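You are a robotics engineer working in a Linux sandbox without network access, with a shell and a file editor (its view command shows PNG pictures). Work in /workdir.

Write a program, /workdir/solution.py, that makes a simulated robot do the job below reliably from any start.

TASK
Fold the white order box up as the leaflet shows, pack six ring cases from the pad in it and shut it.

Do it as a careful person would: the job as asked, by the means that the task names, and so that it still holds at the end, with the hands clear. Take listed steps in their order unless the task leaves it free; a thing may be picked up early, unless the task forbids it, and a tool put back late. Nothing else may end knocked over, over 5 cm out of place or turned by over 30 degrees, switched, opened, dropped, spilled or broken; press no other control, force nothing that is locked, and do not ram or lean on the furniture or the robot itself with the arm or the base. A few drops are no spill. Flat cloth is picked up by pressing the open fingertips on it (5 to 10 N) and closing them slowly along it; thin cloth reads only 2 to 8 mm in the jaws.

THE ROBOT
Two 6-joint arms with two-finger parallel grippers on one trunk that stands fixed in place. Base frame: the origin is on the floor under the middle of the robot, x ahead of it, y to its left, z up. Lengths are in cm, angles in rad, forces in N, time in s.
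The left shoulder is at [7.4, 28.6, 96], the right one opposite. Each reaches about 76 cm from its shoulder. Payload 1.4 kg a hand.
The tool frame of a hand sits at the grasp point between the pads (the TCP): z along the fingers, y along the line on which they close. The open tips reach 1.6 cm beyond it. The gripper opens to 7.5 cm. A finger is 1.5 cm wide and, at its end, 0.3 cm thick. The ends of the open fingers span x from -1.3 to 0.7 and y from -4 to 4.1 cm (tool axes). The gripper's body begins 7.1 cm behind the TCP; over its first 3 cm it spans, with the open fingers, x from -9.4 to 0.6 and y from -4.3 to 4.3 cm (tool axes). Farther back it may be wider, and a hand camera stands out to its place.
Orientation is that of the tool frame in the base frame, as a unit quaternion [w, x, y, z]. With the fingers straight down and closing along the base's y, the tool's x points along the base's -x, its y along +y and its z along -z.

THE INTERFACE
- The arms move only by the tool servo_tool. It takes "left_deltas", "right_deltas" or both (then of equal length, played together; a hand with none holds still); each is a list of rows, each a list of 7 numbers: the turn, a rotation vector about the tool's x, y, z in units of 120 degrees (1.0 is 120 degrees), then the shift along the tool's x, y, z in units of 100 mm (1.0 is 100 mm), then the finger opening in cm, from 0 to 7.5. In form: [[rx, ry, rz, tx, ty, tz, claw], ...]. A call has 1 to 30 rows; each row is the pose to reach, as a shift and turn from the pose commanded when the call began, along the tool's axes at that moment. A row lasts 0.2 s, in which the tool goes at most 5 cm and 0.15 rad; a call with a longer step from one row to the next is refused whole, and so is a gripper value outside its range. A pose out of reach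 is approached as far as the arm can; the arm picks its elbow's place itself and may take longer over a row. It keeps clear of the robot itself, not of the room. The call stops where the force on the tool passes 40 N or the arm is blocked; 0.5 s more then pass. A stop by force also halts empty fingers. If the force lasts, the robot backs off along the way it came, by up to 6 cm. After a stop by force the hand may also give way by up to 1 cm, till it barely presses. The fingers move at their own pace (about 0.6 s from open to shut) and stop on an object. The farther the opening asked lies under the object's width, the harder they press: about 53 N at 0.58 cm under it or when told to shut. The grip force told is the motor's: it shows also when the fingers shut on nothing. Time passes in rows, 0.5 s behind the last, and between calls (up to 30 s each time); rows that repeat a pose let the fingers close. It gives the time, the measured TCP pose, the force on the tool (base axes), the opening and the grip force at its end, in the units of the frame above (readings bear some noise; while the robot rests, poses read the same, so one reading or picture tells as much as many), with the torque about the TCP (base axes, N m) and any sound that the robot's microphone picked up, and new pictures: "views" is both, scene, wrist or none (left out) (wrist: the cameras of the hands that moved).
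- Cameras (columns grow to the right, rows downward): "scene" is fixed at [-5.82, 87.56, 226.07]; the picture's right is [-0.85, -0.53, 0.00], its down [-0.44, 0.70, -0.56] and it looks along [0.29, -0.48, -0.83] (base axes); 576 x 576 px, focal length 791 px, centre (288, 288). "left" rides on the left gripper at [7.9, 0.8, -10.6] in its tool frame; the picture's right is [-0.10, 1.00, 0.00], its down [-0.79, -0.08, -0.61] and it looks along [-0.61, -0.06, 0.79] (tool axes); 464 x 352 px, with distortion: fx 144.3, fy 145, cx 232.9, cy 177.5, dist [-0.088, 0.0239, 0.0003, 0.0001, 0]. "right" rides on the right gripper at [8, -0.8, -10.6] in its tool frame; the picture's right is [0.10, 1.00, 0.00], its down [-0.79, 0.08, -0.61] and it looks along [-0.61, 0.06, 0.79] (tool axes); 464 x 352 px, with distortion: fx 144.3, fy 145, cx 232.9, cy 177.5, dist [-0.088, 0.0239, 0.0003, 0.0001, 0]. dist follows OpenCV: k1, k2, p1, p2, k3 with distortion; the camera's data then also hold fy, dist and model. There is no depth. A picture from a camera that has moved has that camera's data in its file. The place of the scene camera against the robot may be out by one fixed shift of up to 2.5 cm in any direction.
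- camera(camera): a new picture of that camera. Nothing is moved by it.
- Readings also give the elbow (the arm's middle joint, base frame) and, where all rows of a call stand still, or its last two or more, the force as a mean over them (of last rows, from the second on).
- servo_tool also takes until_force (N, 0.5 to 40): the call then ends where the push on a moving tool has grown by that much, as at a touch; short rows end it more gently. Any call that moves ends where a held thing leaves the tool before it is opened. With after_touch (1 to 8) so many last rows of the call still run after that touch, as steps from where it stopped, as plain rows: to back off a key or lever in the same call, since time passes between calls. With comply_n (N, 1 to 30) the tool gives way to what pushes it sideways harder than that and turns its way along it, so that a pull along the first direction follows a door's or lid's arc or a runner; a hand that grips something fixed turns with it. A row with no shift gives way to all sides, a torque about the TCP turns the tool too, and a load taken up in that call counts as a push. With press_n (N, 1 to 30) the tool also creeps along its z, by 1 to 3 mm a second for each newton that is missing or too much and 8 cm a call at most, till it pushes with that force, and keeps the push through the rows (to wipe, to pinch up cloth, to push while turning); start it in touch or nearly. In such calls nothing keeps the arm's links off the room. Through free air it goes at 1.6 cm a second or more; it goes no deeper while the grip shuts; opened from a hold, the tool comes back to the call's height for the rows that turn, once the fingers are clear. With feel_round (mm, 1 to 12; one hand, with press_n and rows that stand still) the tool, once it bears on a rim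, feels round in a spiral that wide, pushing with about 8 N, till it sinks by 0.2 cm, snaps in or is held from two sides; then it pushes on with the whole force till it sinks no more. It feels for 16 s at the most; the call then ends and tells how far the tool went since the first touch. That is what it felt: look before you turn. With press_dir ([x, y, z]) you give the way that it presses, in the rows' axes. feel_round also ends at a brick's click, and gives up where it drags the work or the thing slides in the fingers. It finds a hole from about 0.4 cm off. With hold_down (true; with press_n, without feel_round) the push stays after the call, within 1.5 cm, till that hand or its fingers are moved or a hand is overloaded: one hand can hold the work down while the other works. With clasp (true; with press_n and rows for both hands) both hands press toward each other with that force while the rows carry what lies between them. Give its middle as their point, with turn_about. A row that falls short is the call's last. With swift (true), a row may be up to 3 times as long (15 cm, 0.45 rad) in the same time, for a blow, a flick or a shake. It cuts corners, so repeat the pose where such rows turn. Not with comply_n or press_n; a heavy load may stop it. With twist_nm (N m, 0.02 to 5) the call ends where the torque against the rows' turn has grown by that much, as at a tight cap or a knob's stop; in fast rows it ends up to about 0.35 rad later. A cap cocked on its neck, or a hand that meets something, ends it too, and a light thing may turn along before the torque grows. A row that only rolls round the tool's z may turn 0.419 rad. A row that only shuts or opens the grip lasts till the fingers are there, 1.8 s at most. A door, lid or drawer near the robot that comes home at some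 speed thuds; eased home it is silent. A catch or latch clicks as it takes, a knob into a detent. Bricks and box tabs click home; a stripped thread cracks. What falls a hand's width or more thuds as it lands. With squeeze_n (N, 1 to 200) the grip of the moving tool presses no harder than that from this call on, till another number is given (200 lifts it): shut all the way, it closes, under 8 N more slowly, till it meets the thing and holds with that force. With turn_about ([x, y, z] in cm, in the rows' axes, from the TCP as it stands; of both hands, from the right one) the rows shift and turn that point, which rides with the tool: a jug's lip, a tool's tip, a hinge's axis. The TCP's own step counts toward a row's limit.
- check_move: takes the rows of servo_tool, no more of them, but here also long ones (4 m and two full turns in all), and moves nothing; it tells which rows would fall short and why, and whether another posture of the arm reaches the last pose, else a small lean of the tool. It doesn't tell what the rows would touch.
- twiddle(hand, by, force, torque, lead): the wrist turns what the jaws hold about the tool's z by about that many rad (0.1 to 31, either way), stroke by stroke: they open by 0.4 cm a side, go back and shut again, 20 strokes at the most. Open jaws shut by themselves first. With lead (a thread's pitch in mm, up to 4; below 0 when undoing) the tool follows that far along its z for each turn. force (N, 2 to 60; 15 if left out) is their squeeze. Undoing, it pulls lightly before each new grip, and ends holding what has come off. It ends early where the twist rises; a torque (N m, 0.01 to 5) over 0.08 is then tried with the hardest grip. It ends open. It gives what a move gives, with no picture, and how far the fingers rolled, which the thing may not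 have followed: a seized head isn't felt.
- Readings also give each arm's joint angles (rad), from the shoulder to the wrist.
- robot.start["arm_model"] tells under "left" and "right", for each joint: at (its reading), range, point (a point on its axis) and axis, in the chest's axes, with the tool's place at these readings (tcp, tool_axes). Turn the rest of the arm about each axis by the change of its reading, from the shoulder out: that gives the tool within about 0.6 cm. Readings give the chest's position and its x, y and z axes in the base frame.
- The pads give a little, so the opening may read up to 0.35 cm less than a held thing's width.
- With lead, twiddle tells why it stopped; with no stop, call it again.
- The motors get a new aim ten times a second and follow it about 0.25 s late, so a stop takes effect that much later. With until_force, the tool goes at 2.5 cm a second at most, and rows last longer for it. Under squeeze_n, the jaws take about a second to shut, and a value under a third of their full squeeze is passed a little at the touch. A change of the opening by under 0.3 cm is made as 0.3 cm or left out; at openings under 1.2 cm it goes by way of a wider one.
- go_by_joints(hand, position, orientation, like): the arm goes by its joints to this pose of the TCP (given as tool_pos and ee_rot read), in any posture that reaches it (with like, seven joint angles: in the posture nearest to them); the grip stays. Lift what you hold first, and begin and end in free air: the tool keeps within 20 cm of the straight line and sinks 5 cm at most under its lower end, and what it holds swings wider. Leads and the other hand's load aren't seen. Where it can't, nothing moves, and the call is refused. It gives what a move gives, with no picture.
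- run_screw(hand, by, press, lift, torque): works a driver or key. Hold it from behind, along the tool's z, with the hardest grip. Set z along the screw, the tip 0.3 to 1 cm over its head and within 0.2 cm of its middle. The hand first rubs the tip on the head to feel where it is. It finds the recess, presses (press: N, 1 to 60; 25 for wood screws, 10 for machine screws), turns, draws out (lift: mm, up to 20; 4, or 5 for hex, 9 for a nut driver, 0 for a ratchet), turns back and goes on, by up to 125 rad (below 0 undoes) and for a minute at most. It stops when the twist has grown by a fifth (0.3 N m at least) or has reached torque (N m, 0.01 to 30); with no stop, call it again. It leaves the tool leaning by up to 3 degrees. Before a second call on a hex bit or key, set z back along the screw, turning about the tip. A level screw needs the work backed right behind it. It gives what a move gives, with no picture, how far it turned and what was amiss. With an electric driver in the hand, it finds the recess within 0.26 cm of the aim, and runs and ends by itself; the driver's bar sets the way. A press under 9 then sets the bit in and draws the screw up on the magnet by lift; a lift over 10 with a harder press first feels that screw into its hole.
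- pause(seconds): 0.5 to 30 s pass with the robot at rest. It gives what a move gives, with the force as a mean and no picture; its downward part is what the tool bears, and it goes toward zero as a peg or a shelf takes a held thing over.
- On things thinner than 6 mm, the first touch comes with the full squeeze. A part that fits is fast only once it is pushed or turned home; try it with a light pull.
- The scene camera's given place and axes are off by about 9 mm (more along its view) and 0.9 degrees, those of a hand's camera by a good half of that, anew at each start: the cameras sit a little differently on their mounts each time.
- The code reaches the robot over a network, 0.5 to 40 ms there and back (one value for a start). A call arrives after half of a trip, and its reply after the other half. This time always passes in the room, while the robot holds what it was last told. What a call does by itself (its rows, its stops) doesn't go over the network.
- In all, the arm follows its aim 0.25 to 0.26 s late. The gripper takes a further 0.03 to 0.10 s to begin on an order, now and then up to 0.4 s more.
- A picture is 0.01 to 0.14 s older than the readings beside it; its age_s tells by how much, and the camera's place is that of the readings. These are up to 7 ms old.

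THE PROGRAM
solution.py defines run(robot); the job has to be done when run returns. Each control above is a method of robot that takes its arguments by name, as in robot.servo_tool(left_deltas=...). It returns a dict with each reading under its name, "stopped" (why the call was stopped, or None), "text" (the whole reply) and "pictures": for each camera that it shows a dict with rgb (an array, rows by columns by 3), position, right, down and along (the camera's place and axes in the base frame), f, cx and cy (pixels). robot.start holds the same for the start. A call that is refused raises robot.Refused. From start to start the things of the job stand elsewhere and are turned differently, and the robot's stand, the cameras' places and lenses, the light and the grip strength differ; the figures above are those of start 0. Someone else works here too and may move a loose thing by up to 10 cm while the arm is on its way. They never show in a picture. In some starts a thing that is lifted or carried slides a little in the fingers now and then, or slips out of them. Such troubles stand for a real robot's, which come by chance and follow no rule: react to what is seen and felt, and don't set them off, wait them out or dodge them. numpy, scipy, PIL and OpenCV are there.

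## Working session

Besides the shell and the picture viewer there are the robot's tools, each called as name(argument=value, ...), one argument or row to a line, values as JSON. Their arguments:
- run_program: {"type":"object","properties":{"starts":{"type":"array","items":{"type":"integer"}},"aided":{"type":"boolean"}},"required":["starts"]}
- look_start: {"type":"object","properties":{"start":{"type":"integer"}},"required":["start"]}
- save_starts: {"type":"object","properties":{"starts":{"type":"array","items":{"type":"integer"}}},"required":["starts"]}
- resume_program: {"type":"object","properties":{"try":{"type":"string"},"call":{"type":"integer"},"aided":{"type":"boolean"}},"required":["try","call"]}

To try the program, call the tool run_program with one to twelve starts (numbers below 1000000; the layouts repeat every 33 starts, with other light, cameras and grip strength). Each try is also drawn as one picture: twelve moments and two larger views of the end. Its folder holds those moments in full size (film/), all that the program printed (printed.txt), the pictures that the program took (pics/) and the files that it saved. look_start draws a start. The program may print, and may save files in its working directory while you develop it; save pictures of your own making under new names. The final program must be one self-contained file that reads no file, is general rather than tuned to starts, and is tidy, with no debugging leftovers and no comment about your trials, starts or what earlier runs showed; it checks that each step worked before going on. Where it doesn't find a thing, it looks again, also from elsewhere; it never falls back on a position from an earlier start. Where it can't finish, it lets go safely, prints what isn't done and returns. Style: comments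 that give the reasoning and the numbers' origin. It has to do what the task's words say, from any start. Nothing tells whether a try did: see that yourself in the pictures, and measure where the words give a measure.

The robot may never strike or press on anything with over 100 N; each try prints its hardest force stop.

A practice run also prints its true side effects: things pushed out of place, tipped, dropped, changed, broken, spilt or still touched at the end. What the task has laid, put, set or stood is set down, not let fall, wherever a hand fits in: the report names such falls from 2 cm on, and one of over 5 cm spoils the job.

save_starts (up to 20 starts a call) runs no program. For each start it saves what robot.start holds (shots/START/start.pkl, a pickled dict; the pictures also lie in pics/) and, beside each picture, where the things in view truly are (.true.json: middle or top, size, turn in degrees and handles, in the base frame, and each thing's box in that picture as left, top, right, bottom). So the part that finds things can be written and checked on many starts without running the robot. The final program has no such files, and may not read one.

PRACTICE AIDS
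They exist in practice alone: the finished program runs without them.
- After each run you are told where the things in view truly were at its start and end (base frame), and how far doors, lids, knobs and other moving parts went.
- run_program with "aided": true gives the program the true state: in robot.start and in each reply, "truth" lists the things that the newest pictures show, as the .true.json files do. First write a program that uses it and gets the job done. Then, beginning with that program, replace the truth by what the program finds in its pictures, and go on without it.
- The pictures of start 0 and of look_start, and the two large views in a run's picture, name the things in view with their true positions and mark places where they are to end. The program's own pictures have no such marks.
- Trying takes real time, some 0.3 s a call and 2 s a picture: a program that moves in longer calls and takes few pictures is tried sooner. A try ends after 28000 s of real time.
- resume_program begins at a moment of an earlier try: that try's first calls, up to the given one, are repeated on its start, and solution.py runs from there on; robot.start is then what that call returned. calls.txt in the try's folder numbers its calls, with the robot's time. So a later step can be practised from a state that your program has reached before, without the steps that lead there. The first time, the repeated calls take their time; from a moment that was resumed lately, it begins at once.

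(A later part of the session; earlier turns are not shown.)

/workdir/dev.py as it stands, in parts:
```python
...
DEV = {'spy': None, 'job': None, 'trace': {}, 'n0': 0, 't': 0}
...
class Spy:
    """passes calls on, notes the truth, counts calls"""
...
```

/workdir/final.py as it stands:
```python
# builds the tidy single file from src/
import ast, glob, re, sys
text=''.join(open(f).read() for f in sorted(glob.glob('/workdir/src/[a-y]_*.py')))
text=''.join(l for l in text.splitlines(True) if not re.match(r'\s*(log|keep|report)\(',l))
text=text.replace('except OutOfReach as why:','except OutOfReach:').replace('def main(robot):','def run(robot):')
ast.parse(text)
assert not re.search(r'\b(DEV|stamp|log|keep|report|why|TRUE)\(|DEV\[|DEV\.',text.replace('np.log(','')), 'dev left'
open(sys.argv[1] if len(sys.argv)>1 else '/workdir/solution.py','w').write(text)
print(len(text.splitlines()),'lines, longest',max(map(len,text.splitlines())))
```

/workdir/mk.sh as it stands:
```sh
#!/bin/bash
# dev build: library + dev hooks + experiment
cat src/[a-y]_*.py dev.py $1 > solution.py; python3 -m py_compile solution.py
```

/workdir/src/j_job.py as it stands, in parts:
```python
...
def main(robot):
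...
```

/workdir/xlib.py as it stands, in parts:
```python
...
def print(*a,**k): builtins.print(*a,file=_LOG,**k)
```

```bash
cd /workdir; cat src/j_job.py
```

```text
# ----------------------------------------------------------------------------------------------- job

class Job:
    """The steps of the leaflet, each checked in pictures and repeated where it has not worked."""

    def __init__(self, rig):
        self.rig, self.left, self.right = rig, rig.left, rig.right
        self.box = self.pad = self.farthest = None
        self.home = 14                          # the y at which the box suits both arms best
        self.loose = SIDES + ['inner wall']     # the creases that are being worked on
        self.seen = False                       # whether the box was looked at since it was last touched
        self.locked = False                     # whether the front wall is home
        self.packed = 0                         # how many cases have been set down in it
        self.misses = []                        # where, and at what yaw, the fingers have failed to take a case
        self.unsuited = {}                      # for each step, the places where it was out of reach after all

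    # ---- looking

    def fit(self, views, loose, *guesses):
        """The box as some views show it, and the share of its edges that they confirm.

        At the right place that is 0.35 to 0.75, by the light and the camera. At a wrong one it stays under 0.35.
        """
        def merit(box):                         # a fit that rests on few points says nothing
            return agreement(box, clues)[1] > 40 * len(views), sum(clue.score(box, PANELS) for clue in clues)

        clues, boxes = [Clues(view, self.farthest) for view in views], []
        for guess, reach, swing in [(guess, 4, 12) for guess in (*guesses, self.box)] + [(self.box, 13, 30)]:
            boxes += [follow(guess, clues, loose, reach, swing)]
            if 'front wall' in loose and self.rig.clicks:
                boxes += [follow(guess.folded(LOCKED), clues, BACK_EARS, reach, swing)]
            box = max(boxes, key=merit)
            share = agreement(box, clues)[0] * merit(box)[0]
            report('fit', self.box, box, loose, share, agreement(box, clues)[1])
            if share > 0.4:
                break
        return box, share

    def look(self, arm=None):
        """Find the box and the angles of its loose creases. What is doubtful or unexpected has to be seen twice."""
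        if self.seen:
            return self.box.angles
        if not arm:
            arm = self.left
            self.rig.park(self.right)
        views, earlier = [], []
        for pair in islice(outlooks(self.rig, arm, self.box, self.loose), 6):
            for waypoint in pair:
                self.rig.travel(arm, waypoint)
                views += [self.rig.view(arm)]
            keep('look', views[-2:], self.box)
            box, share = self.fit(views[-2:], self.loose, *earlier)
            if share > 0.4 and apart(box, self.box) < 3.5 and all(abs(box.angles[n] - self.box.angles[n]) < 35 for n in PANELS):
                self.box, self.seen = box, True
            elif share > 0.3 and earlier and apart(box, *earlier) < 1.5:
                self.box = self.box.moved(box.x, box.y, box.yaw)
                joint = self.fit(views[-4:], self.loose, box)[0]
                self.box, self.seen = joint if apart(joint, box) < 1.5 else box, True
            elif share > 0.3:
                earlier = [box]
            if self.seen:
                return self.box.angles
        raise Trouble('the box is not to be seen')

    def look_for_pad(self):
        """Find the pad's outline, which the box has to keep off."""
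        views = []
        for y in (-12, -27, -42, 3, 18):
            views += [overview(self.rig, self.right, np.array([max(38, self.rig.edge + 11), y, TABLE + 19]))]
            self.pad = find_pad(views, self.rig.edge)
            if len(views) > 1 and self.pad is not None:
                log('pad', self.pad.round(1).tolist())
                return self.rig.park(self.right)
        raise Trouble('the pad is not to be seen')

    # ---- making room

    def room(self, box):
        """How far the box could move toward the pad, and how far away from the robot."""
        points = box.rim()
        rim = np.concatenate([np.linspace(a, b, 25) for a, b in zip(self.pad, np.roll(self.pad, 1, 0))])
        low = points[points[:, 2] < TABLE + 3.6, None, :2] - rim              # lower than the cases' tops
        # Behind the box stands its leaflet. The table is taken to be free only as far as the blank lay, or 57 cm.
        return np.min(low[..., 1], where=abs(low[..., 0]) < 2, initial=99), self.farthest - points[:, 0].max()

    def suits(self, box, steps, margin):
        to_pad, to_leaflet = self.room(box)
        if to_pad < self.pad_room - 1.5 * (1 - margin) or to_leaflet < 1.5 * (margin - 1) or box.x < self.rig.edge + 6:
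            return False
        if min(box.y - self.home, to_pad - self.pad_room) > 4:        # other things stand at the table's left end
            return False
        try:
            for step in steps:
                step(Rehearsal(self.rig, margin), box.folded({}))
        except OutOfReach:
            return False
        return True

    @property
    def pad_room(self):
        return 1.6 if self.locked else 4     # until the front is locked a hand works in front of it

    def best_place(self, steps, unsuited, margins):
        """The place nearest to the usual one at which the steps can be done."""
        usual, places = max(41, self.rig.edge + 9.5), []
        for x, yaw in product(usual + np.arange(-6, 9.1, 1.5), range(-32, 33, 8)):
            least = self.home - self.room(self.box.moved(x, self.home, yaw))[0] + self.pad_room + 0.01
            places += [self.box.moved(x, y, yaw) for y in {max(y, least) for y in (self.home - 6, self.home)}]
        places = [box for box in places if all(apart(box, other) > 2.5 for other in unsuited)]
        places.sort(key=lambda box: abs(box.x - usual) + 0.4 * abs(box.y - self.home) + 0.15 * abs(box.yaw))
        return need(next((box for margin in margins for box in places if self.suits(box, steps, margin)), None), 'every place for the box')

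    def slide_to(self, goal):
        """Slide the box to a place, or a part of the way."""
        box = self.box
        if box.yaw - goal.yaw > 70:             # a half turn goes by stages, with the lid passing on the robot's side
            goal = box.moved(self.rig.edge + 16, max(box.y, self.home), box.yaw - 60)
        path = []
        for place in np.linspace([box.x, box.y, box.yaw], [goal.x, goal.y, goal.yaw], 3 + int(apart(box, goal)))[1:]:
            path += [box.moved(*place)]
            path[-1].y += np.clip(1 - self.room(path[-1])[0], 0, len(path))
        handles = sorted(SIDES, key=lambda name: -box.angles[name])
        for step in [partial(carry, path=path)] + [partial(lift, name=name) for name in handles if box.angles[name] < 12] + [
                partial(carry, path=path[:len(path) // 2])]:
            try:
                return step(self.rig, box)
            except OutOfReach:
                self.rig.park(self.left)
        raise Trouble('the box cannot be moved')

    def place(self, *steps, unsuited=(), margins=(1, 0.4, 0)):
        """Bring the box to where these steps can be done, unless it is there."""
        missed = []                             # goals that a slide has ended just beside
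        for _ in range(10):
            self.rig.park(self.right, self.left)
            if all(apart(self.box, other) > 1.2 for other in unsuited) and self.suits(self.box, steps, 0):
                return
            goal = self.best_place(steps, [*unsuited, *missed[1::2]], margins)
            if apart(self.box, goal) < 1.2:     # aim as far beyond it; after two such misses another goal is taken
                missed += [goal]
                goal = goal.moved(2 * goal.x - self.box.x, 2 * goal.y - self.box.y, 2 * goal.yaw - self.box.yaw)
            log('place', self.box.x, self.box.y, self.box.yaw, '->', goal.x, goal.y, goal.yaw)
            self.look()
            self.slide_to(goal)
            self.seen = False
            self.look()
        raise Trouble('the box could not be put in a place to work at')

    def place_for_folding(self, names, *steps):
        """The less the hand can lean over a panel, the more it drags the box instead of folding the panel."""
        for lean in (43, 40, 37):
            with suppress(OutOfReach):
                return self.place(*[partial(overbend, name=name, least_lean=lean) for name in names], *steps, margins=[1])
        self.place(*[partial(overbend, name=name) for name in names], *steps)

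    def attempt(self, step, **options):
        """Do a step. If it turns out to be out of reach, move the box instead."""
        if self.room(self.box)[0] < -0.3:       # the box has crept up to the pad
            with suppress(OutOfReach):
                self.place(partial(step, **options))
        self.seen = False
        try:
            step(self.rig, self.box, **options)
            return True
        except OutOfReach as why:
            log('  cannot', step.__name__, why, DEV.get('short'))
            unsuited = self.unsuited.setdefault((step, str(options)), [])
            unsuited += [self.box.folded({})]
            self.place(partial(step, **options), unsuited=unsuited)
            return False

    # ---- the leaflet's steps

    def start_panel(self, name, goal):
        """Get a flat panel off the table, up to an angle of `goal`."""
        for _ in range(10):
            angle = self.look()[name]
            if angle > goal:
                return
            self.attempt(stand if angle > 9 else roll_onto if name in WINGS else lift, name=name)
        raise Trouble(f'the {name} does not come off the table')

    def fold_square(self, name, goal):
        """Fold a panel until it rests about square."""
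        for _ in range(8):
            self.start_panel(name, 15)
            if self.box.angles[name] > goal:
                return
            self.place_for_folding([name])
            goal -= self.attempt(overbend, name=name)             # further tries gain less and less
        raise Trouble(f'the {name} does not stay up')

    def raise_sides(self):
        self.place_for_folding(SIDES)
        for name in sorted(SIDES, key=lambda name: -self.box.angles[name]):
            self.loose += [ear for ear in FRONT_EARS + BACK_EARS if PANELS[ear][0] == name and ear not in self.loose]
            self.fold_square(name, 86)

    def set_ears(self, names, goal):
        for slack in (0, 0, 0, 2, 4, 6, 8, 10):
            angles = self.look()
            open_ones = [name for name in names if angles[name] < goal - slack]
            if not open_ones:
                return
            self.attempt(fold_ears, names=open_ones)
        raise Trouble('the ears do not stay folded in')

    def turn_ears_in(self):
        self.start_panel('inner wall', 10)      # the ears would be in the way of that later
        self.set_ears(BACK_EARS, 86)
        self.set_ears(FRONT_EARS, 76)

    def close_front(self):
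        """Roll the front strip over the ears. The sides have to stand square, or the ears' tops wedge in the fold."""
        self.loose = SIDES + FRONT_EARS + BACK_EARS + STRIP
        upright = dict.fromkeys(SIDES, 84)
        for _ in range(16):
            angles = self.look()
            leaning = [name for name in SIDES if angles[name] < upright[name]]
            if angles['front wall'] > 75:       # unless it is locked, it springs back to about 50
                self.box, self.locked = self.box.folded(LOCKED), True
                return
            if min(angles[name] for name in FRONT_EARS) < 65:
                self.set_ears(FRONT_EARS, 74)
            elif leaning:                       # folding an ear pulls its side wall outward
                for name in leaning:
                    upright[name] -= 3 * self.attempt(stand, name=name)
            elif sum(angles[name] for name in STRIP) < 9:
                self.attempt(lift, name='inner wall')
            else:
                self.attempt(raise_front if angles['front wall'] < 32 else lock_front)
        raise Trouble('the front wall does not lock')

    def fold_flap(self):
        """The flap has to rest near 70 degrees. Flatter, it cannot be tucked in. Squarer, it does not keep the lid shut."""
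        self.start_panel('lid flap', 30)
        lean = 40
        for goal in (64, 64, 62, 60, 55):
            if self.attempt(bend_flap, lean=lean):
                if self.look()['lid flap'] > goal:
                    return
                lean += min(12, 1.5 * (69 - self.box.angles['lid flap']))
        raise Trouble('the lid flap does not stay up')

    def crease_lid(self):
        """Crease the flap and the wings while the table backs the lid. A wing under 85 degrees lands on the side wall."""
        self.loose, self.seen, self.home = BACK_EARS + WINGS + ['lid flap'], False, 11
        at_the_flap = partial(lift, name='lid flap'), partial(bend_flap, lean=44)
        try:
            self.place_for_folding(WINGS, *at_the_flap, *[partial(roll_onto, name=name) for name in WINGS])
        except OutOfReach:
            self.place(*at_the_flap)
        self.fold_flap()
        for name in WINGS:
            self.start_panel(name, 9)
        for name in WINGS:
            self.fold_square(name, 87)

    def raise_lid(self):
        def all_at_the_lid(rig, box):
            packing_plan(rig, box.moved(box.x + 0.5, box.y + 0.7, box.yaw))     # the box creeps a little
            for step in (start_lid, raise_back, packing_plan, shut_lid):
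                step(rig, box)

        self.home = 4
        for goal in (84, 84, 88):
            self.set_ears(BACK_EARS, goal)      # the back wall would jam on them
            self.place(all_at_the_lid)
            for _ in range(4):
                angles = self.look()
                if angles['back wall'] + angles['lid'] < 2.5:
                    if self.attempt(start_lid):
                        self.loose = BACK_EARS + COVER
                elif self.attempt(raise_back):
                    break
            if self.look(self.right)['back wall'] > 25:
                return
        raise Trouble('the back wall does not stay up')

    # ---- packing and shutting

    def cases_in(self, view):
        """The ring cases that a view shows in the box and those outside it, each as centre and yaw."""
        inside, outside = [], []
        for centre, yaw, score in find_cases(view):
            X, Y, _ = self.box.local(centre)
            off_pad = -cv2.pointPolygonTest(self.pad, centre[:2].tolist(), True)
            if abs(X) < SIDE_X and abs(Y) < BACK_Y:
                inside += [(centre, yaw)]
            elif off_pad < 1 or score > 0.6 and (off_pad < 12 or np.hypot(X, Y) < 25):        # other things are blue, too
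                outside += [(centre, yaw)]
        return inside, outside

    def cases_left(self):
        """The cases outside the box, each as centre and yaw."""
        middle = np.r_[self.pad.mean(0), TABLE + 17]
        for point in (middle - [7, 0, 0], middle + [-12, 10, 0], middle + [2, -6, 0], self.box.at(-8, -14, 19), self.box.at(8, -12, 19)):
            cases = self.cases_in(overview(self.rig, self.right, point))[1]
            if cases:
                break
        return cases

    def missed_at(self, centre):
        return [heading for place, heading in self.misses if np.linalg.norm(place - centre) < 1.5]

    def pack_one(self, cases, index):
        """Try to bring a case to the place with this index. True if it was held until it stood there.

        The case nearest to the arm comes first, so that the hand's camera passes over none.
        """
        def grip():
            slants = packing_plan(rig, self.box)[index][2]
            return choose_grip(rig, centre, yaw, slants, [other for other, _ in cases], self.missed_at(centre))

        rig, arm = self.rig, self.right
        centre, yaw = min(cases, key=lambda case: np.linalg.norm(case[0] - arm.root) + 20 * (len(self.missed_at(case[0])) // 2))
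        for _ in range(3):                      # look again from close by, in case it has been moved
            rig.travel(arm, case_grip(arm, centre, *grip()[:2], OPEN, 7))
            cases = self.cases_in(rig.view(arm))[1]
            if not cases:
                return False
            before, (centre, yaw) = centre, min(cases, key=lambda case: np.linalg.norm(case[0] - centre))
            if np.linalg.norm(centre - before) < 2:
                break
        heading, slant, there = grip()
        report('case', centre, yaw, heading, slant, there)
        if not pick_case(rig, centre, heading, slant):
            self.misses += [(centre, heading)]
            return False
        try:
            return self.bring_case(index, there)
        except Trouble:                         # back onto the pad with it
            rig.travel(arm, case_grip(arm, centre, heading, slant, CASE - 0.4, 5.5), 3)
            set_case(rig, centre, heading, slant)
            raise

    def bring_case(self, index, slant):
        """Carry the held case over its place, check that the box is still there and set the case down."""
        rig, arm = self.rig, self.right
        for rise in (6.2, 7, 6.2):
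            place, heading, _ = packing_plan(rig, self.box)[index]
            rig.travel(arm, case_grip(arm, place, heading, slant, CASE - 0.4, rise), 3)       # the arm sags as it swings
            if not holds_case(arm):
                return False
            before, view = self.box, rig.view(arm)
            keep('over', [view], self.box)
            box, share = self.fit([view], [])
            if share > 0.3 and apart(box, before) < 1:          # two views found it better than this one can
                break
            self.box = box if share > 0.4 else before
        set_case(rig, *packing_plan(rig, self.box)[index][:2], slant)
        return True

    def count_cases(self):
        """The centres of the cases in the box."""
        self.seen = False
        self.look(self.right)
        views = [overview(self.rig, self.right, self.box.at(X, -1, 17)) for X in (7, 1)]
        keep('count', views, self.box)
        centres = []
        for centre, _ in sum((self.cases_in(view)[0] for view in views), []):
            if all(np.linalg.norm(centre - other) > 3 for other in centres):
                centres += [centre]
        return centres

    def free_places(self, centres):
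        return [i for i, (place, *_) in enumerate(packing_plan(self.rig, self.box))
                if all(abs(self.box.axes.T @ (centre - place)).max() > 4.3 for centre in centres)]

    def pack(self):
        self.loose = COVER
        if not self.suits(self.box, [packing_plan], 0):
            self.place(packing_plan, shut_lid)
        free = self.free_places(self.count_cases() if self.packed else [])
        for _ in range(14):
            cases = self.cases_left()
            if cases and free and self.pack_one(cases, free[0]):
                free, self.packed = free[1:], self.packed + 1
                if free:
                    continue
            centres = self.count_cases()        # one may have slipped from the fingers into the box
            log('count', [self.box.local(centre)[:2].round(1).tolist() for centre in centres])
            if len(centres) >= 6 or self.packed >= 6 and not cases:
                return
            free = self.free_places(centres)
        raise Trouble('not all six ring cases are in the box')

    def shut(self):
        def looks_shut():                       # with the flap standing on the wall these add up to 163
            return self.box.angles['back wall'] + self.box.angles['lid'] > 172

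        for _ in range(3):
            self.rig.park(self.right)
            if not looks_shut() and not self.attempt(shut_lid):
                continue
            if not self.count_cases():
                if looks_shut():
                    return
            elif self.box.angles['lid'] > 60:   # from the front, a lid that has sprung open can pass for a shut one
                self.box, self.seen = self.box.folded(SPRUNG_OPEN), False
                self.look(self.right)
                if looks_shut():
                    self.box = self.box.folded(SPRUNG_OPEN)
        raise Trouble('the lid does not stay shut')

    def prepare(self):
        self.box = survey(self.rig)
        self.look_for_pad()
        self.farthest = 0
        self.farthest = max(57, self.rig.edge + 31, -self.room(self.box)[1])

    def withdraw(self):
        for arm in (self.right, self.left):
            try:
                self.rig.park(arm)
            except (Trouble, self.rig.robot.Refused) as trouble:
                print(f'The {arm.name} hand is not parked: {trouble}.')


def apart(a, b):
    """How far, roughly, the walls of one box are from those of another."""
    return np.hypot(a.x - b.x, a.y - b.y) + abs(a.yaw - b.yaw) / 4


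def main(robot):
    job = Job(Rig(robot))
    stages = [('finding the things', job.prepare), ('raising the sides', job.raise_sides), ('turning the ears in', job.turn_ears_in),
              ('locking the front wall', job.close_front), ('creasing the lid', job.crease_lid),
              ('raising the back wall', job.raise_lid), ('packing', job.pack), ('shutting the lid', job.shut)]
    setbacks = 0
    while stages and setbacks < 3:              # a stage begins from what it sees, so it can be begun anew
        try:
            stages[0][1]()
            log('DONE', stages[0][0], stamp())
            stages.pop(0)
        except (Trouble, robot.Refused, ValueError) as trouble:         # the last, where a fit has no solution
            print(f'Setback in {stages[0][0]}: {trouble}.')
            log('SETBACK', trouble, DEV.get('short'))
            setbacks, job.seen = setbacks + 1, False
            job.withdraw()
    job.withdraw()
    if stages:
        print(f'Not done: {", ".join(name for name, _ in stages)}.')
```

```bash
cd /workdir; cat > exp50.py <<'E'


def run(robot):
    DEV['limit'] = 1650
    try: main(Spy(robot))
    except SystemError as e: print(e)
E
./mk.sh exp50.py; rm -rf src_117; cp -r src src_117; python3 final.py /tmp/final_117.py; cp /tmp/final_117.py final_117.py; python3 -m pyflakes final_117.py 2>&1 | head
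```

```text
2211 lines, longest 153
python3.13: No module named pyflakes
```

run_program(
  starts=[232,235,238,241,244,247,250,253,256,257,259,262],
)

```text
start 232: the program ran to its end; ended at 1148 s after 815 calls; force stops 1, the hardest at 40 N; side effects: none; picture: runs/117_start232/film.png
truly, at the start (base frame, cm): white order box middle [43.7, 18.3, 75.1], turned -11.0 degrees; ring case middle [41.9, -8.9, 76.9], turned -24.0 degrees; white order box inside top [43.7, 18.5, 75.3], turned -11.0 degrees; ring case middle [30.9, -12.7, 76.9], turned -23.0 degrees; ring case middle [26.9, -20.2, 76.9], turned -25.0 degrees; ring case middle [34.0, -23.9, 76.9], turned -32.0 degrees; ring case middle [37.9, -16.4, 76.9], turned -27.0 degrees; ring case middle [34.8, -5.2, 76.9], turned -31.0 degrees; white order box left front ear middle [29.3, 10.2, 75.1], turned to -0.0 degrees (shut 90.0, open 0.0); pad middle [34.4, -14.6, 75.3], turned -28.0 degrees; white order box left side middle [31.3, 20.7, 75.1], turned to 0.0 degrees (shut 90.0, open 0.0); white order box front wall middle [41.7, 7.9, 75.1], turned to -0.0 degrees (shut 90.0, open 0.0); white order box wall top middle [41.2, 5.1, 75.1], turned to 0.0 degrees (shut 90.0, open 0.0); white order box inner wall middle [40.6, 2.5, 75.1], turned to 0.0 degrees (shut 90.0, open 0.0); pink mould half middle [32.5, -35.0, 75.8], turned -84.0 degrees; yellow mould half middle [45.5, -35.0, 75.8], turned -95.0 degrees
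truly, at the end (base frame, cm): white order box middle [42.2, 10.2, 75.1], turned -9.0 degrees; ring case middle [48.2, 11.0, 76.6], turned -9.0 degrees; white order box inside top [42.3, 10.4, 75.3], turned -9.0 degrees; ring case middle [42.7, 11.9, 76.6], turned -9.0 degrees; ring case middle [37.4, 12.7, 76.6], turned 81.0 degrees; ring case middle [47.5, 5.8, 76.6], turned 80.0 degrees; ring case middle [41.9, 6.9, 76.6], turned -9.0 degrees; ring case middle [36.5, 7.9, 76.6], turned 81.0 degrees; pink mould half middle [32.5, -35.0, 75.8], turned -84.0 degrees; mould clamp middle [40.5, -50.0, 78.8], turned -90.0 degrees; yellow mould half middle [45.5, -35.0, 75.8], turned -95.0 degrees; white order box left back ear middle [36.2, 19.2, 77.6], turned to 89.4 degrees (shut 90.0, open 0.0); white order box back wall middle [43.6, 18.4, 77.6], turned to 87.6 degrees (shut 90.0, open 0.0); locating pin middle [28.0, -63.5, 76.6], turned -90.0 degrees; white order box left lid wing middle [32.7, 12.3, 77.8], turned to 90.1 degrees (shut 90.0, open 0.0); pad middle [34.4, -14.6, 75.3], turned -28.0 degrees
truly, parts that move: white order box left front ear turns from 90 (shut) to 0 (open) degrees: -0 at the start, -34.5 to 166.9 on the way, 89.6 at the end; white order box left side turns from 90 (shut) to 0 (open) degrees: 0 at the start, -0.1 to 150.6 on the way, 89.8 at the end; white order box front wall turns from 90 (shut) to 0 (open) degrees: -0 at the start, -1 to 90.6 on the way, 89.5 at the end; white order box wall top turns from 90 (shut) to 0 (open) degrees: 0 at the start, -0.5 to 80.9 on the way, 78.6 at the end; white order box inner wall turns from 90 (shut) to 0 (open) degrees: 0 at the start, 0 to 131 on the way, 100.4 at the end; white order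 box left lid wing turns from 90 (shut) to 0 (open) degrees: 0 at the start, 0 to 163.1 on the way, 90.1 at the end; white order box left back ear turns from 90 (shut) to 0 (open) degrees: 0 at the start, -34.9 to 172 on the way, 89.4 at the end; white order box lid turns from 90 (shut) to 0 (open) degrees: -0 at the start, -0.3 to 94.9 on the way, 94.9 at the end

start 235: the program ran to its end; ended at 1113 s after 785 calls; force stops 0; side effects: none; picture: runs/117_start235/film.png
truly, at the start (base frame, cm): white order box middle [47.7, 14.3, 75.1], turned 18.0 degrees; ring case middle [50.1, -10.9, 76.9], turned -40.0 degrees; white order box inside top [47.7, 14.5, 75.3], turned 18.0 degrees; ring case middle [44.9, -17.6, 76.9], turned -32.0 degrees; ring case middle [51.3, -22.5, 76.9], turned -36.0 degrees; ring case middle [56.5, -15.8, 76.9], turned -33.0 degrees; ring case middle [46.1, -29.2, 76.9], turned -41.0 degrees; ring case middle [39.8, -24.4, 76.9], turned -34.0 degrees; pad middle [48.1, -20.1, 75.3], turned -37.0 degrees; white order box left side middle [35.7, 10.5, 75.1], turned to -0.0 degrees (shut 90.0, open 0.0); pink mould half middle [42.5, -40.0, 75.8], turned -84.0 degrees; white order box left front ear middle [39.0, 0.3, 75.1], turned to -0.0 degrees (shut 90.0, open 0.0); white order box left back ear middle [32.5, 20.6, 75.1], turned to 0.0 degrees (shut 90.0, open 0.0); white order box front wall middle [51.0, 4.2, 75.1], turned to -0.0 degrees (shut 90.0, open 0.0); yellow mould half middle [55.5, -40.0, 75.8], turned -95.0 degrees; white order box left lid wing middle [30.3, 30.9, 75.1], turned to 0.0 degrees (shut 90.0, open 0.0)
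truly, at the end (base frame, cm): white order box middle [40.6, 8.2, 75.1], turned -9.0 degrees; ring case middle [47.3, 10.2, 76.6], turned -96.0 degrees; white order box inside top [40.6, 8.4, 75.3], turned -9.0 degrees; ring case middle [41.1, 10.9, 76.6], turned -99.0 degrees; ring case middle [35.7, 12.0, 76.6], turned -99.0 degrees; ring case middle [45.6, 4.3, 76.6], turned -99.0 degrees; ring case middle [40.1, 5.0, 76.6], turned -99.0 degrees; ring case middle [34.7, 5.8, 76.6], turned -99.0 degrees; pink mould half middle [42.5, -40.0, 75.8], turned -84.0 degrees; white order box left back ear middle [34.5, 17.1, 77.6], turned to 89.7 degrees (shut 90.0, open 0.0); white order box back wall middle [41.9, 16.4, 77.6], turned to 87.7 degrees (shut 90.0, open 0.0); yellow mould half middle [55.5, -40.0, 75.8], turned -95.0 degrees; mould clamp middle [50.5, -55.0, 78.8], turned -90.0 degrees; pad middle [48.1, -20.1, 75.3], turned -37.0 degrees; white order box left lid wing middle [31.0, 10.2, 77.8], turned to 87.9 degrees (shut 90.0, open 0.0); white order box left side middle [30.5, 9.8, 77.6], turned to 89.7 degrees (shut 90.0, open 0.0)
truly, parts that move: white order box left side turns from 90 (shut) to 0 (open) degrees: -0 at the start, -0 to 147.9 on the way, 89.7 at the end; white order box left front ear turns from 90 (shut) to 0 (open) degrees: -0 at the start, -26.9 to 158.7 on the way, 89.6 at the end; white order box left back ear turns from 90 (shut) to 0 (open) degrees: 0 at the start, -27.2 to 172 on the way, 89.7 at the end; white order box front wall turns from 90 (shut) to 0 (open) degrees: -0 at the start, -0.9 to 90.6 on the way, 89.5 at the end; white order box left lid wing turns from 90 (shut) to 0 (open) degrees: 0 at the start, 0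 to 148.6 on the way, 87.9 at the end; white order box lid flap turns from 90 (shut) to 0 (open) degrees: 0 at the start, 0 to 127.2 on the way, 85 at the end; white order box lid turns from 90 (shut) to 0 (open) degrees: -0 at the start, -1.3 to 94.7 on the way, 94.7 at the end; white order box back wall turns from 90 (shut) to 0 (open) degrees: -0 at the start, -0.4 to 90.8 on the way, 87.7 at the end

start 238: the program ran to its end; ended at 1163 s after 840 calls; force stops 0; side effects: none; picture: runs/117_start238/film.png
truly, at the start (base frame, cm): white order box middle [41.9, 16.0, 75.1], turned -8.0 degrees; ring case middle [40.6, -24.7, 76.9], turned 99.0 degrees; white order box inside top [41.9, 16.2, 75.3], turned -8.0 degrees; ring case middle [48.9, -23.0, 76.9], turned 107.0 degrees; ring case middle [57.2, -21.2, 76.9], turned 105.0 degrees; ring case middle [55.5, -13.4, 76.9], turned 98.0 degrees; ring case middle [38.9, -16.9, 76.9], turned 106.0 degrees; ring case middle [47.2, -15.1, 76.9], turned 103.0 degrees; white order box left front ear middle [27.9, 7.2, 75.1], turned to -0.0 degrees (shut 90.0, open 0.0); white order box front wall middle [40.4, 5.5, 75.1], turned to -0.0 degrees (shut 90.0, open 0.0); white order box left side middle [29.4, 17.8, 75.1], turned to 0.0 degrees (shut 90.0, open 0.0); white order box wall top middle [40.0, 2.7, 75.1], turned to 0.0 degrees (shut 90.0, open 0.0); white order box inner wall middle [39.6, 0.0, 75.1], turned to 0.0 degrees (shut 90.0, open 0.0); pink mould half middle [42.5, -45.0, 75.8], turned -84.0 degrees; white order box left back ear middle [30.9, 28.3, 75.1], turned to 0.0 degrees (shut 90.0, open 0.0); white order box back wall middle [43.4, 26.5, 75.1], turned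 to -0.0 degrees (shut 90.0, open 0.0)
truly, at the end (base frame, cm): white order box middle [40.9, 3.2, 75.1], turned 1.0 degrees; ring case middle [46.6, 6.5, 76.6], turned 92.0 degrees; white order box inside top [40.9, 3.4, 75.3], turned 1.0 degrees; ring case middle [40.9, 6.3, 76.6], turned 91.0 degrees; ring case middle [35.8, 6.2, 76.6], turned 1.0 degrees; ring case middle [46.1, 0.4, 76.6], turned 92.0 degrees; ring case middle [41.1, 0.1, 76.6], turned 91.0 degrees; ring case middle [35.5, 0.0, 76.6], turned 92.0 degrees; pink mould half middle [42.5, -45.0, 75.8], turned -84.0 degrees; yellow mould half middle [55.5, -45.0, 75.8], turned -95.0 degrees; white order box left back ear middle [33.4, 11.0, 77.6], turned to 89.5 degrees (shut 90.0, open 0.0); pad middle [48.1, -19.0, 75.3], turned 102.0 degrees; white order box back wall middle [40.8, 11.5, 77.6], turned to 87.6 degrees (shut 90.0, open 0.0); mould clamp middle [50.5, -60.0, 78.8], turned -90.0 degrees; perforated flask middle [55.5, 62.0, 82.5], turned -90.0 degrees; white order box right back ear middle [48.2, 11.2, 77.6], turned to 89.7 degrees (shut 90.0, open 0.0)
truly, parts that move: white order box left front ear turns from 90 (shut) to 0 (open) degrees: -0 at the start, -30.8 to 164.7 on the way, 89.6 at the end; white order box front wall turns from 90 (shut) to 0 (open) degrees: -0 at the start, -0.5 to 90.6 on the way, 89.5 at the end; white order box left side turns from 90 (shut) to 0 (open) degrees: 0 at the start, -1.7 to 149.4 on the way, 90.2 at the end; white order box wall top turns from 90 (shut) to 0 (open) degrees: 0 at the start, -0.6 to 81.2 on the way, 79 at the end; white order box inner wall turns from 90 (shut) to 0 (open) degrees: 0 at the start, 0 to 129 on the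 way, 100 at the end; white order box left back ear turns from 90 (shut) to 0 (open) degrees: 0 at the start, -31.2 to 172 on the way, 89.5 at the end; white order box back wall turns from 90 (shut) to 0 (open) degrees: -0 at the start, -1.1 to 90.7 on the way, 87.6 at the end; white order box left lid wing turns from 90 (shut) to 0 (open) degrees: 0 at the start, 0 to 158.1 on the way, 89.8 at the end

start 241: the program ran to its end; ended at 1652 s after 1131 calls; force stops 2, the hardest at 40 N; side effects: order box lid is still touched; order box left dust is still touched; picture: runs/117_start241/film.png
truly, at the start (base frame, cm): white order box middle [49.3, 23.0, 75.1], turned 36.0 degrees; ring case middle [54.1, -6.8, 76.9], turned -11.0 degrees; white order box inside top [49.2, 23.1, 75.3], turned 36.0 degrees; ring case middle [41.9, -21.1, 76.9], turned -12.0 degrees; ring case middle [49.6, -23.2, 76.9], turned -19.0 degrees; ring case middle [51.8, -15.0, 76.9], turned -14.0 degrees; ring case middle [44.1, -12.9, 76.9], turned -10.0 degrees; ring case middle [46.3, -4.7, 76.9], turned -18.0 degrees; white order box left side middle [39.1, 15.6, 75.1], turned to 0.0 degrees (shut 90.0, open 0.0); white order box left back ear middle [32.9, 24.2, 75.1], turned to 0.0 degrees (shut 90.0, open 0.0); white order box left front ear middle [45.3, 6.9, 75.1], turned to 0.0 degrees (shut 90.0, open 0.0); white order box left lid wing middle [27.6, 33.3, 75.1], turned to -0.0 degrees (shut 90.0, open 0.0); white order box back wall middle [43.1, 31.6, 75.1], turned to -0.0 degrees (shut 90.0, open 0.0); pink mould half middle [47.5, -35.0, 75.8], turned -84.0 degrees; white order box front wall middle [55.5, 14.3, 75.1], turned to -0.0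 degrees (shut 90.0, open 0.0); white order box wall top middle [57.1, 12.1, 75.1], turned to 0.0 degrees (shut 90.0, open 0.0)
truly, at the end (base frame, cm): white order box middle [40.6, 12.0, 75.2], turned -15.0 degrees; ring case middle [54.1, -6.8, 76.9], turned -11.0 degrees; white order box inside top [40.6, 12.2, 75.3], turned -15.0 degrees; ring case middle [41.9, -21.1, 76.9], turned -12.0 degrees; ring case middle [49.6, -23.2, 76.9], turned -19.0 degrees; ring case middle [51.8, -15.0, 76.9], turned -14.0 degrees; ring case middle [44.1, -12.9, 76.9], turned -10.0 degrees; ring case middle [46.3, -4.7, 76.9], turned -18.0 degrees; white order box left lid wing middle [38.5, 34.4, 76.0], turned to 154.2 degrees (shut 90.0, open 0.0); white order box lid middle [46.1, 32.0, 75.1], turned to 0.0 degrees (shut 90.0, open 0.0); white order box lid flap middle [48.3, 40.0, 77.1], turned to 71.0 degrees (shut 90.0, open 0.0); white order box back wall middle [43.4, 22.3, 75.2], turned to -0.0 degrees (shut 90.0, open 0.0); white order box left back ear middle [35.5, 21.3, 77.6], turned to 94.1 degrees (shut 90.0, open 0.0); white order box right lid wing middle [57.3, 29.2, 75.7], turned to 17.3 degrees (shut 90.0, open 0.0); white order box right back ear middle [49.8, 17.4, 77.6], turned to 93.2 degrees (shut 90.0, open 0.0); white order box left side middle [30.8, 14.7, 77.6], turned to 89.6 degrees (shut 90.0, open 0.0)
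truly, parts that move: white order box left side turns from 90 (shut) to 0 (open) degrees: 0 at the start, 0 to 145.6 on the way, 89.6 at the end; white order box left back ear turns from 90 (shut) to 0 (open) degrees: 0 at the start, -21.5 to 172 on the way, 94.1 at the end; white order box left front ear turns from 90 (shut) to 0 (open) degrees: 0 at the start, -21.2 to 172 on the way, 89.6 at the end; white order box left lid wing turns from 90 (shut) to 0 (open) degrees: -0 at the start, -0 to 154.2 on the way, 154.2 at the end; white order box back wall turns from 90 (shut) to 0 (open) degrees: -0 at the start, -0.6 to 0.5 on the way, -0 at the end; white order box front wall turns from 90 (shut) to 0 (open) degrees: -0 at the start, -0.2 to 90.5 on the way, 89.4 at the end; white order box wall top turns from 90 (shut) to 0 (open) degrees: 0 at the start, -3.7 to 86.3 on the way, 85.4 at the end; white order box lid turns from 90 (shut) to 0 (open) degrees: -0 at the start, -0.6 to 0.3 on the way, 0 at the end
Setback in locking the front wall: the front wall does not lock.
dev time limit

start 244: the program ran to its end; ended at 1546 s after 1127 calls; force stops 1, the hardest at 40 N; side effects: none; picture: runs/117_start244/film.png
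truly, at the start (base frame, cm): white order box middle [49.3, 8.0, 75.1], turned 1.0 degrees; ring case middle [46.1, -35.4, 76.9], turned 171.0 degrees; white order box inside top [49.3, 8.2, 75.3], turned 1.0 degrees; ring case middle [55.8, -28.9, 76.9], turned 172.0 degrees; ring case middle [49.9, -18.8, 76.9], turned 163.0 degrees; ring case middle [48.0, -27.1, 76.9], turned 168.0 degrees; ring case middle [57.7, -20.6, 76.9], turned 170.0 degrees; ring case middle [53.9, -37.2, 76.9], turned 164.0 degrees; white order box left front ear middle [36.9, -3.0, 75.1], turned to -0.0 degrees (shut 90.0, open 0.0); white order box left side middle [36.7, 7.8, 75.1], turned to 0.0 degrees (shut 90.0, open 0.0); pink mould half middle [42.5, -50.0, 75.8], turned -84.0 degrees; white order box left back ear middle [36.5, 18.4, 75.1], turned to 0.0 degrees (shut 90.0, open 0.0); pad middle [51.9, -28.0, 75.3], turned 167.0 degrees; white order box front wall middle [49.5, -2.6, 75.1], turned to -0.0 degrees (shut 90.0, open 0.0); white order box wall top middle [49.6, -5.4, 75.1], turned to 0.0 degrees (shut 90.0, open 0.0); white order box inner wall middle [49.6, -8.1, 75.1], turned to 0.0 degrees (shut 90.0, open 0.0)
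truly, at the end (base frame, cm): white order box middle [40.8, 3.3, 75.1], turned 1.0 degrees; ring case middle [46.0, 6.6, 76.6], turned -178.0 degrees; white order box inside top [40.8, 3.5, 75.3], turned 1.0 degrees; ring case middle [40.8, 6.6, 76.6], turned -179.0 degrees; ring case middle [35.3, 6.4, 76.6], turned -179.0 degrees; ring case middle [46.0, 0.5, 76.6], turned -178.0 degrees; ring case middle [40.8, 0.4, 76.6], turned -179.0 degrees; pink mould half middle [42.5, -50.0, 75.8], turned -84.0 degrees; pad middle [51.9, -28.0, 75.3], turned 167.0 degrees; perforated flask middle [55.5, 57.0, 82.5], turned -90.0 degrees; yellow mould half middle [55.5, -50.0, 75.8], turned -95.0 degrees; white order box left back ear middle [33.2, 11.0, 77.6], turned to 89.4 degrees (shut 90.0, open 0.0); white order box back wall middle [40.6, 11.6, 77.6], turned to 87.6 degrees (shut 90.0, open 0.0); white order box right back ear middle [48.1, 11.3, 77.6], turned to 89.5 degrees (shut 90.0, open 0.0); mould clamp middle [50.5, -65.0, 78.8], turned -90.0 degrees; white order box wall top middle [41.0, -4.5, 80.1], turned to 79.6 degrees (shut 90.0, open 0.0)
truly, parts that move: white order box left front ear turns from 90 (shut) to 0 (open) degrees: -0 at the start, -11.7 to 166.7 on the way, 89.6 at the end; white order box left side turns from 90 (shut) to 0 (open) degrees: 0 at the start, 0 to 141.6 on the way, 89.7 at the end; white order box left back ear turns from 90 (shut) to 0 (open) degrees: 0 at the start, -11.7 to 172 on the way, 89.4 at the end; white order box front wall turns from 90 (shut) to 0 (open) degrees: -0 at the start, -1.3 to 90.6 on the way, 89.5 at the end; white order box wall top turns from 90 (shut) to 0 (open) degrees: 0 at the start,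 -0.3 to 81.7 on the way, 79.6 at the end; white order box inner wall turns from 90 (shut) to 0 (open) degrees: 0 at the start, 0 to 126.1 on the way, 99.4 at the end; white order box left lid wing turns from 90 (shut) to 0 (open) degrees: 0 at the start, 0 to 155.5 on the way, 89.5 at the end; white order box lid flap turns from 90 (shut) to 0 (open) degrees: 0 at the start, 0 to 129 on the way, 84.8 at the end
Setback in creasing the lid: the box cannot be moved.

start 247: the program ran to its end; ended at 1514 s after 1053 calls; force stops 2, the hardest at 40 N; side effects: none; picture: runs/117_start247/film.png
truly, at the start (base frame, cm): white order box middle [43.8, 14.2, 75.1], turned -15.0 degrees; ring case middle [40.3, -20.0, 76.9], turned 14.0 degrees; white order box inside top [43.9, 14.3, 75.3], turned -15.0 degrees; ring case middle [41.6, -28.4, 76.9], turned 12.0 degrees; ring case middle [49.5, -27.1, 76.9], turned 5.0 degrees; ring case middle [46.9, -10.4, 76.9], turned 13.0 degrees; ring case middle [48.2, -18.8, 76.9], turned 10.0 degrees; ring case middle [39.0, -11.6, 76.9], turned 6.0 degrees; white order box left front ear middle [28.9, 7.1, 75.1], turned to -0.0 degrees (shut 90.0, open 0.0); pad middle [44.3, -19.4, 75.3], turned 9.0 degrees; white order box inner wall middle [39.6, -1.4, 75.1], turned to -0.0 degrees (shut 90.0, open 0.0); white order box wall top middle [40.3, 1.2, 75.1], turned to -0.0 degrees (shut 90.0, open 0.0); white order box front wall middle [41.1, 3.9, 75.1], turned to -0.0 degrees (shut 90.0, open 0.0); white order box left side middle [31.6, 17.5, 75.1], turned to 0.0 degrees (shut 90.0, open 0.0); pink mould half middle [42.5, -40.0, 75.8], turned -84.0 degrees; white order box left back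 ear middle [34.4, 27.7, 75.1], turned to 0.0 degrees (shut 90.0, open 0.0)
truly, at the end (base frame, cm): white order box middle [40.9, 3.6, 75.1], turned 1.0 degrees; ring case middle [46.4, 6.5, 76.6], turned 1.0 degrees; white order box inside top [40.9, 3.7, 75.3], turned 1.0 degrees; ring case middle [40.6, 6.6, 76.6], turned 1.0 degrees; ring case middle [35.1, 6.4, 76.6], turned 2.0 degrees; ring case middle [46.4, 0.4, 76.6], turned 1.0 degrees; ring case middle [41.1, 0.4, 76.6], turned 2.0 degrees; ring case middle [35.3, 0.4, 76.6], turned 1.0 degrees; pink mould half middle [42.5, -40.0, 75.8], turned -84.0 degrees; pad middle [44.4, -19.6, 75.3], turned 8.0 degrees; yellow mould half middle [55.5, -40.0, 75.8], turned -95.0 degrees; mould clamp middle [50.5, -55.0, 78.8], turned -90.0 degrees; white order box left back ear middle [33.4, 11.3, 77.6], turned to 89.5 degrees (shut 90.0, open 0.0); white order box back wall middle [40.8, 11.8, 77.6], turned to 87.6 degrees (shut 90.0, open 0.0); locating pin middle [38.0, -68.5, 76.6], turned -90.0 degrees; white order box right back ear middle [48.3, 11.5, 77.6], turned to 89.4 degrees (shut 90.0, open 0.0)
truly, parts that move: white order box left front ear turns from 90 (shut) to 0 (open) degrees: -0 at the start, -15.5 to 161.5 on the way, 89.6 at the end; white order box inner wall turns from 90 (shut) to 0 (open) degrees: -0 at the start, -0.1 to 130.9 on the way, 100.7 at the end; white order box wall top turns from 90 (shut) to 0 (open) degrees: -0 at the start, -0.4 to 80.6 on the way, 78.3 at the end; white order box front wall turns from 90 (shut) to 0 (open) degrees: -0 at the start, -1.3 to 90.6 on the way, 89.5 at the end; white order box left side turns from 90 (shut) to 0 (open) degrees: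 0 at the start, 0 to 143.4 on the way, 89.7 at the end; white order box left back ear turns from 90 (shut) to 0 (open) degrees: 0 at the start, -15.9 to 172 on the way, 89.5 at the end; white order box right front ear turns from 90 (shut) to 0 (open) degrees: 0 at the start, -10.7 to 163.6 on the way, 89.6 at the end; white order box left lid wing turns from 90 (shut) to 0 (open) degrees: 0 at the start, 0 to 148.7 on the way, 87.9 at the end

start 250: the program ran to its end; ended at 1254 s after 903 calls; force stops 0; side effects: none; picture: runs/117_start250/film.png
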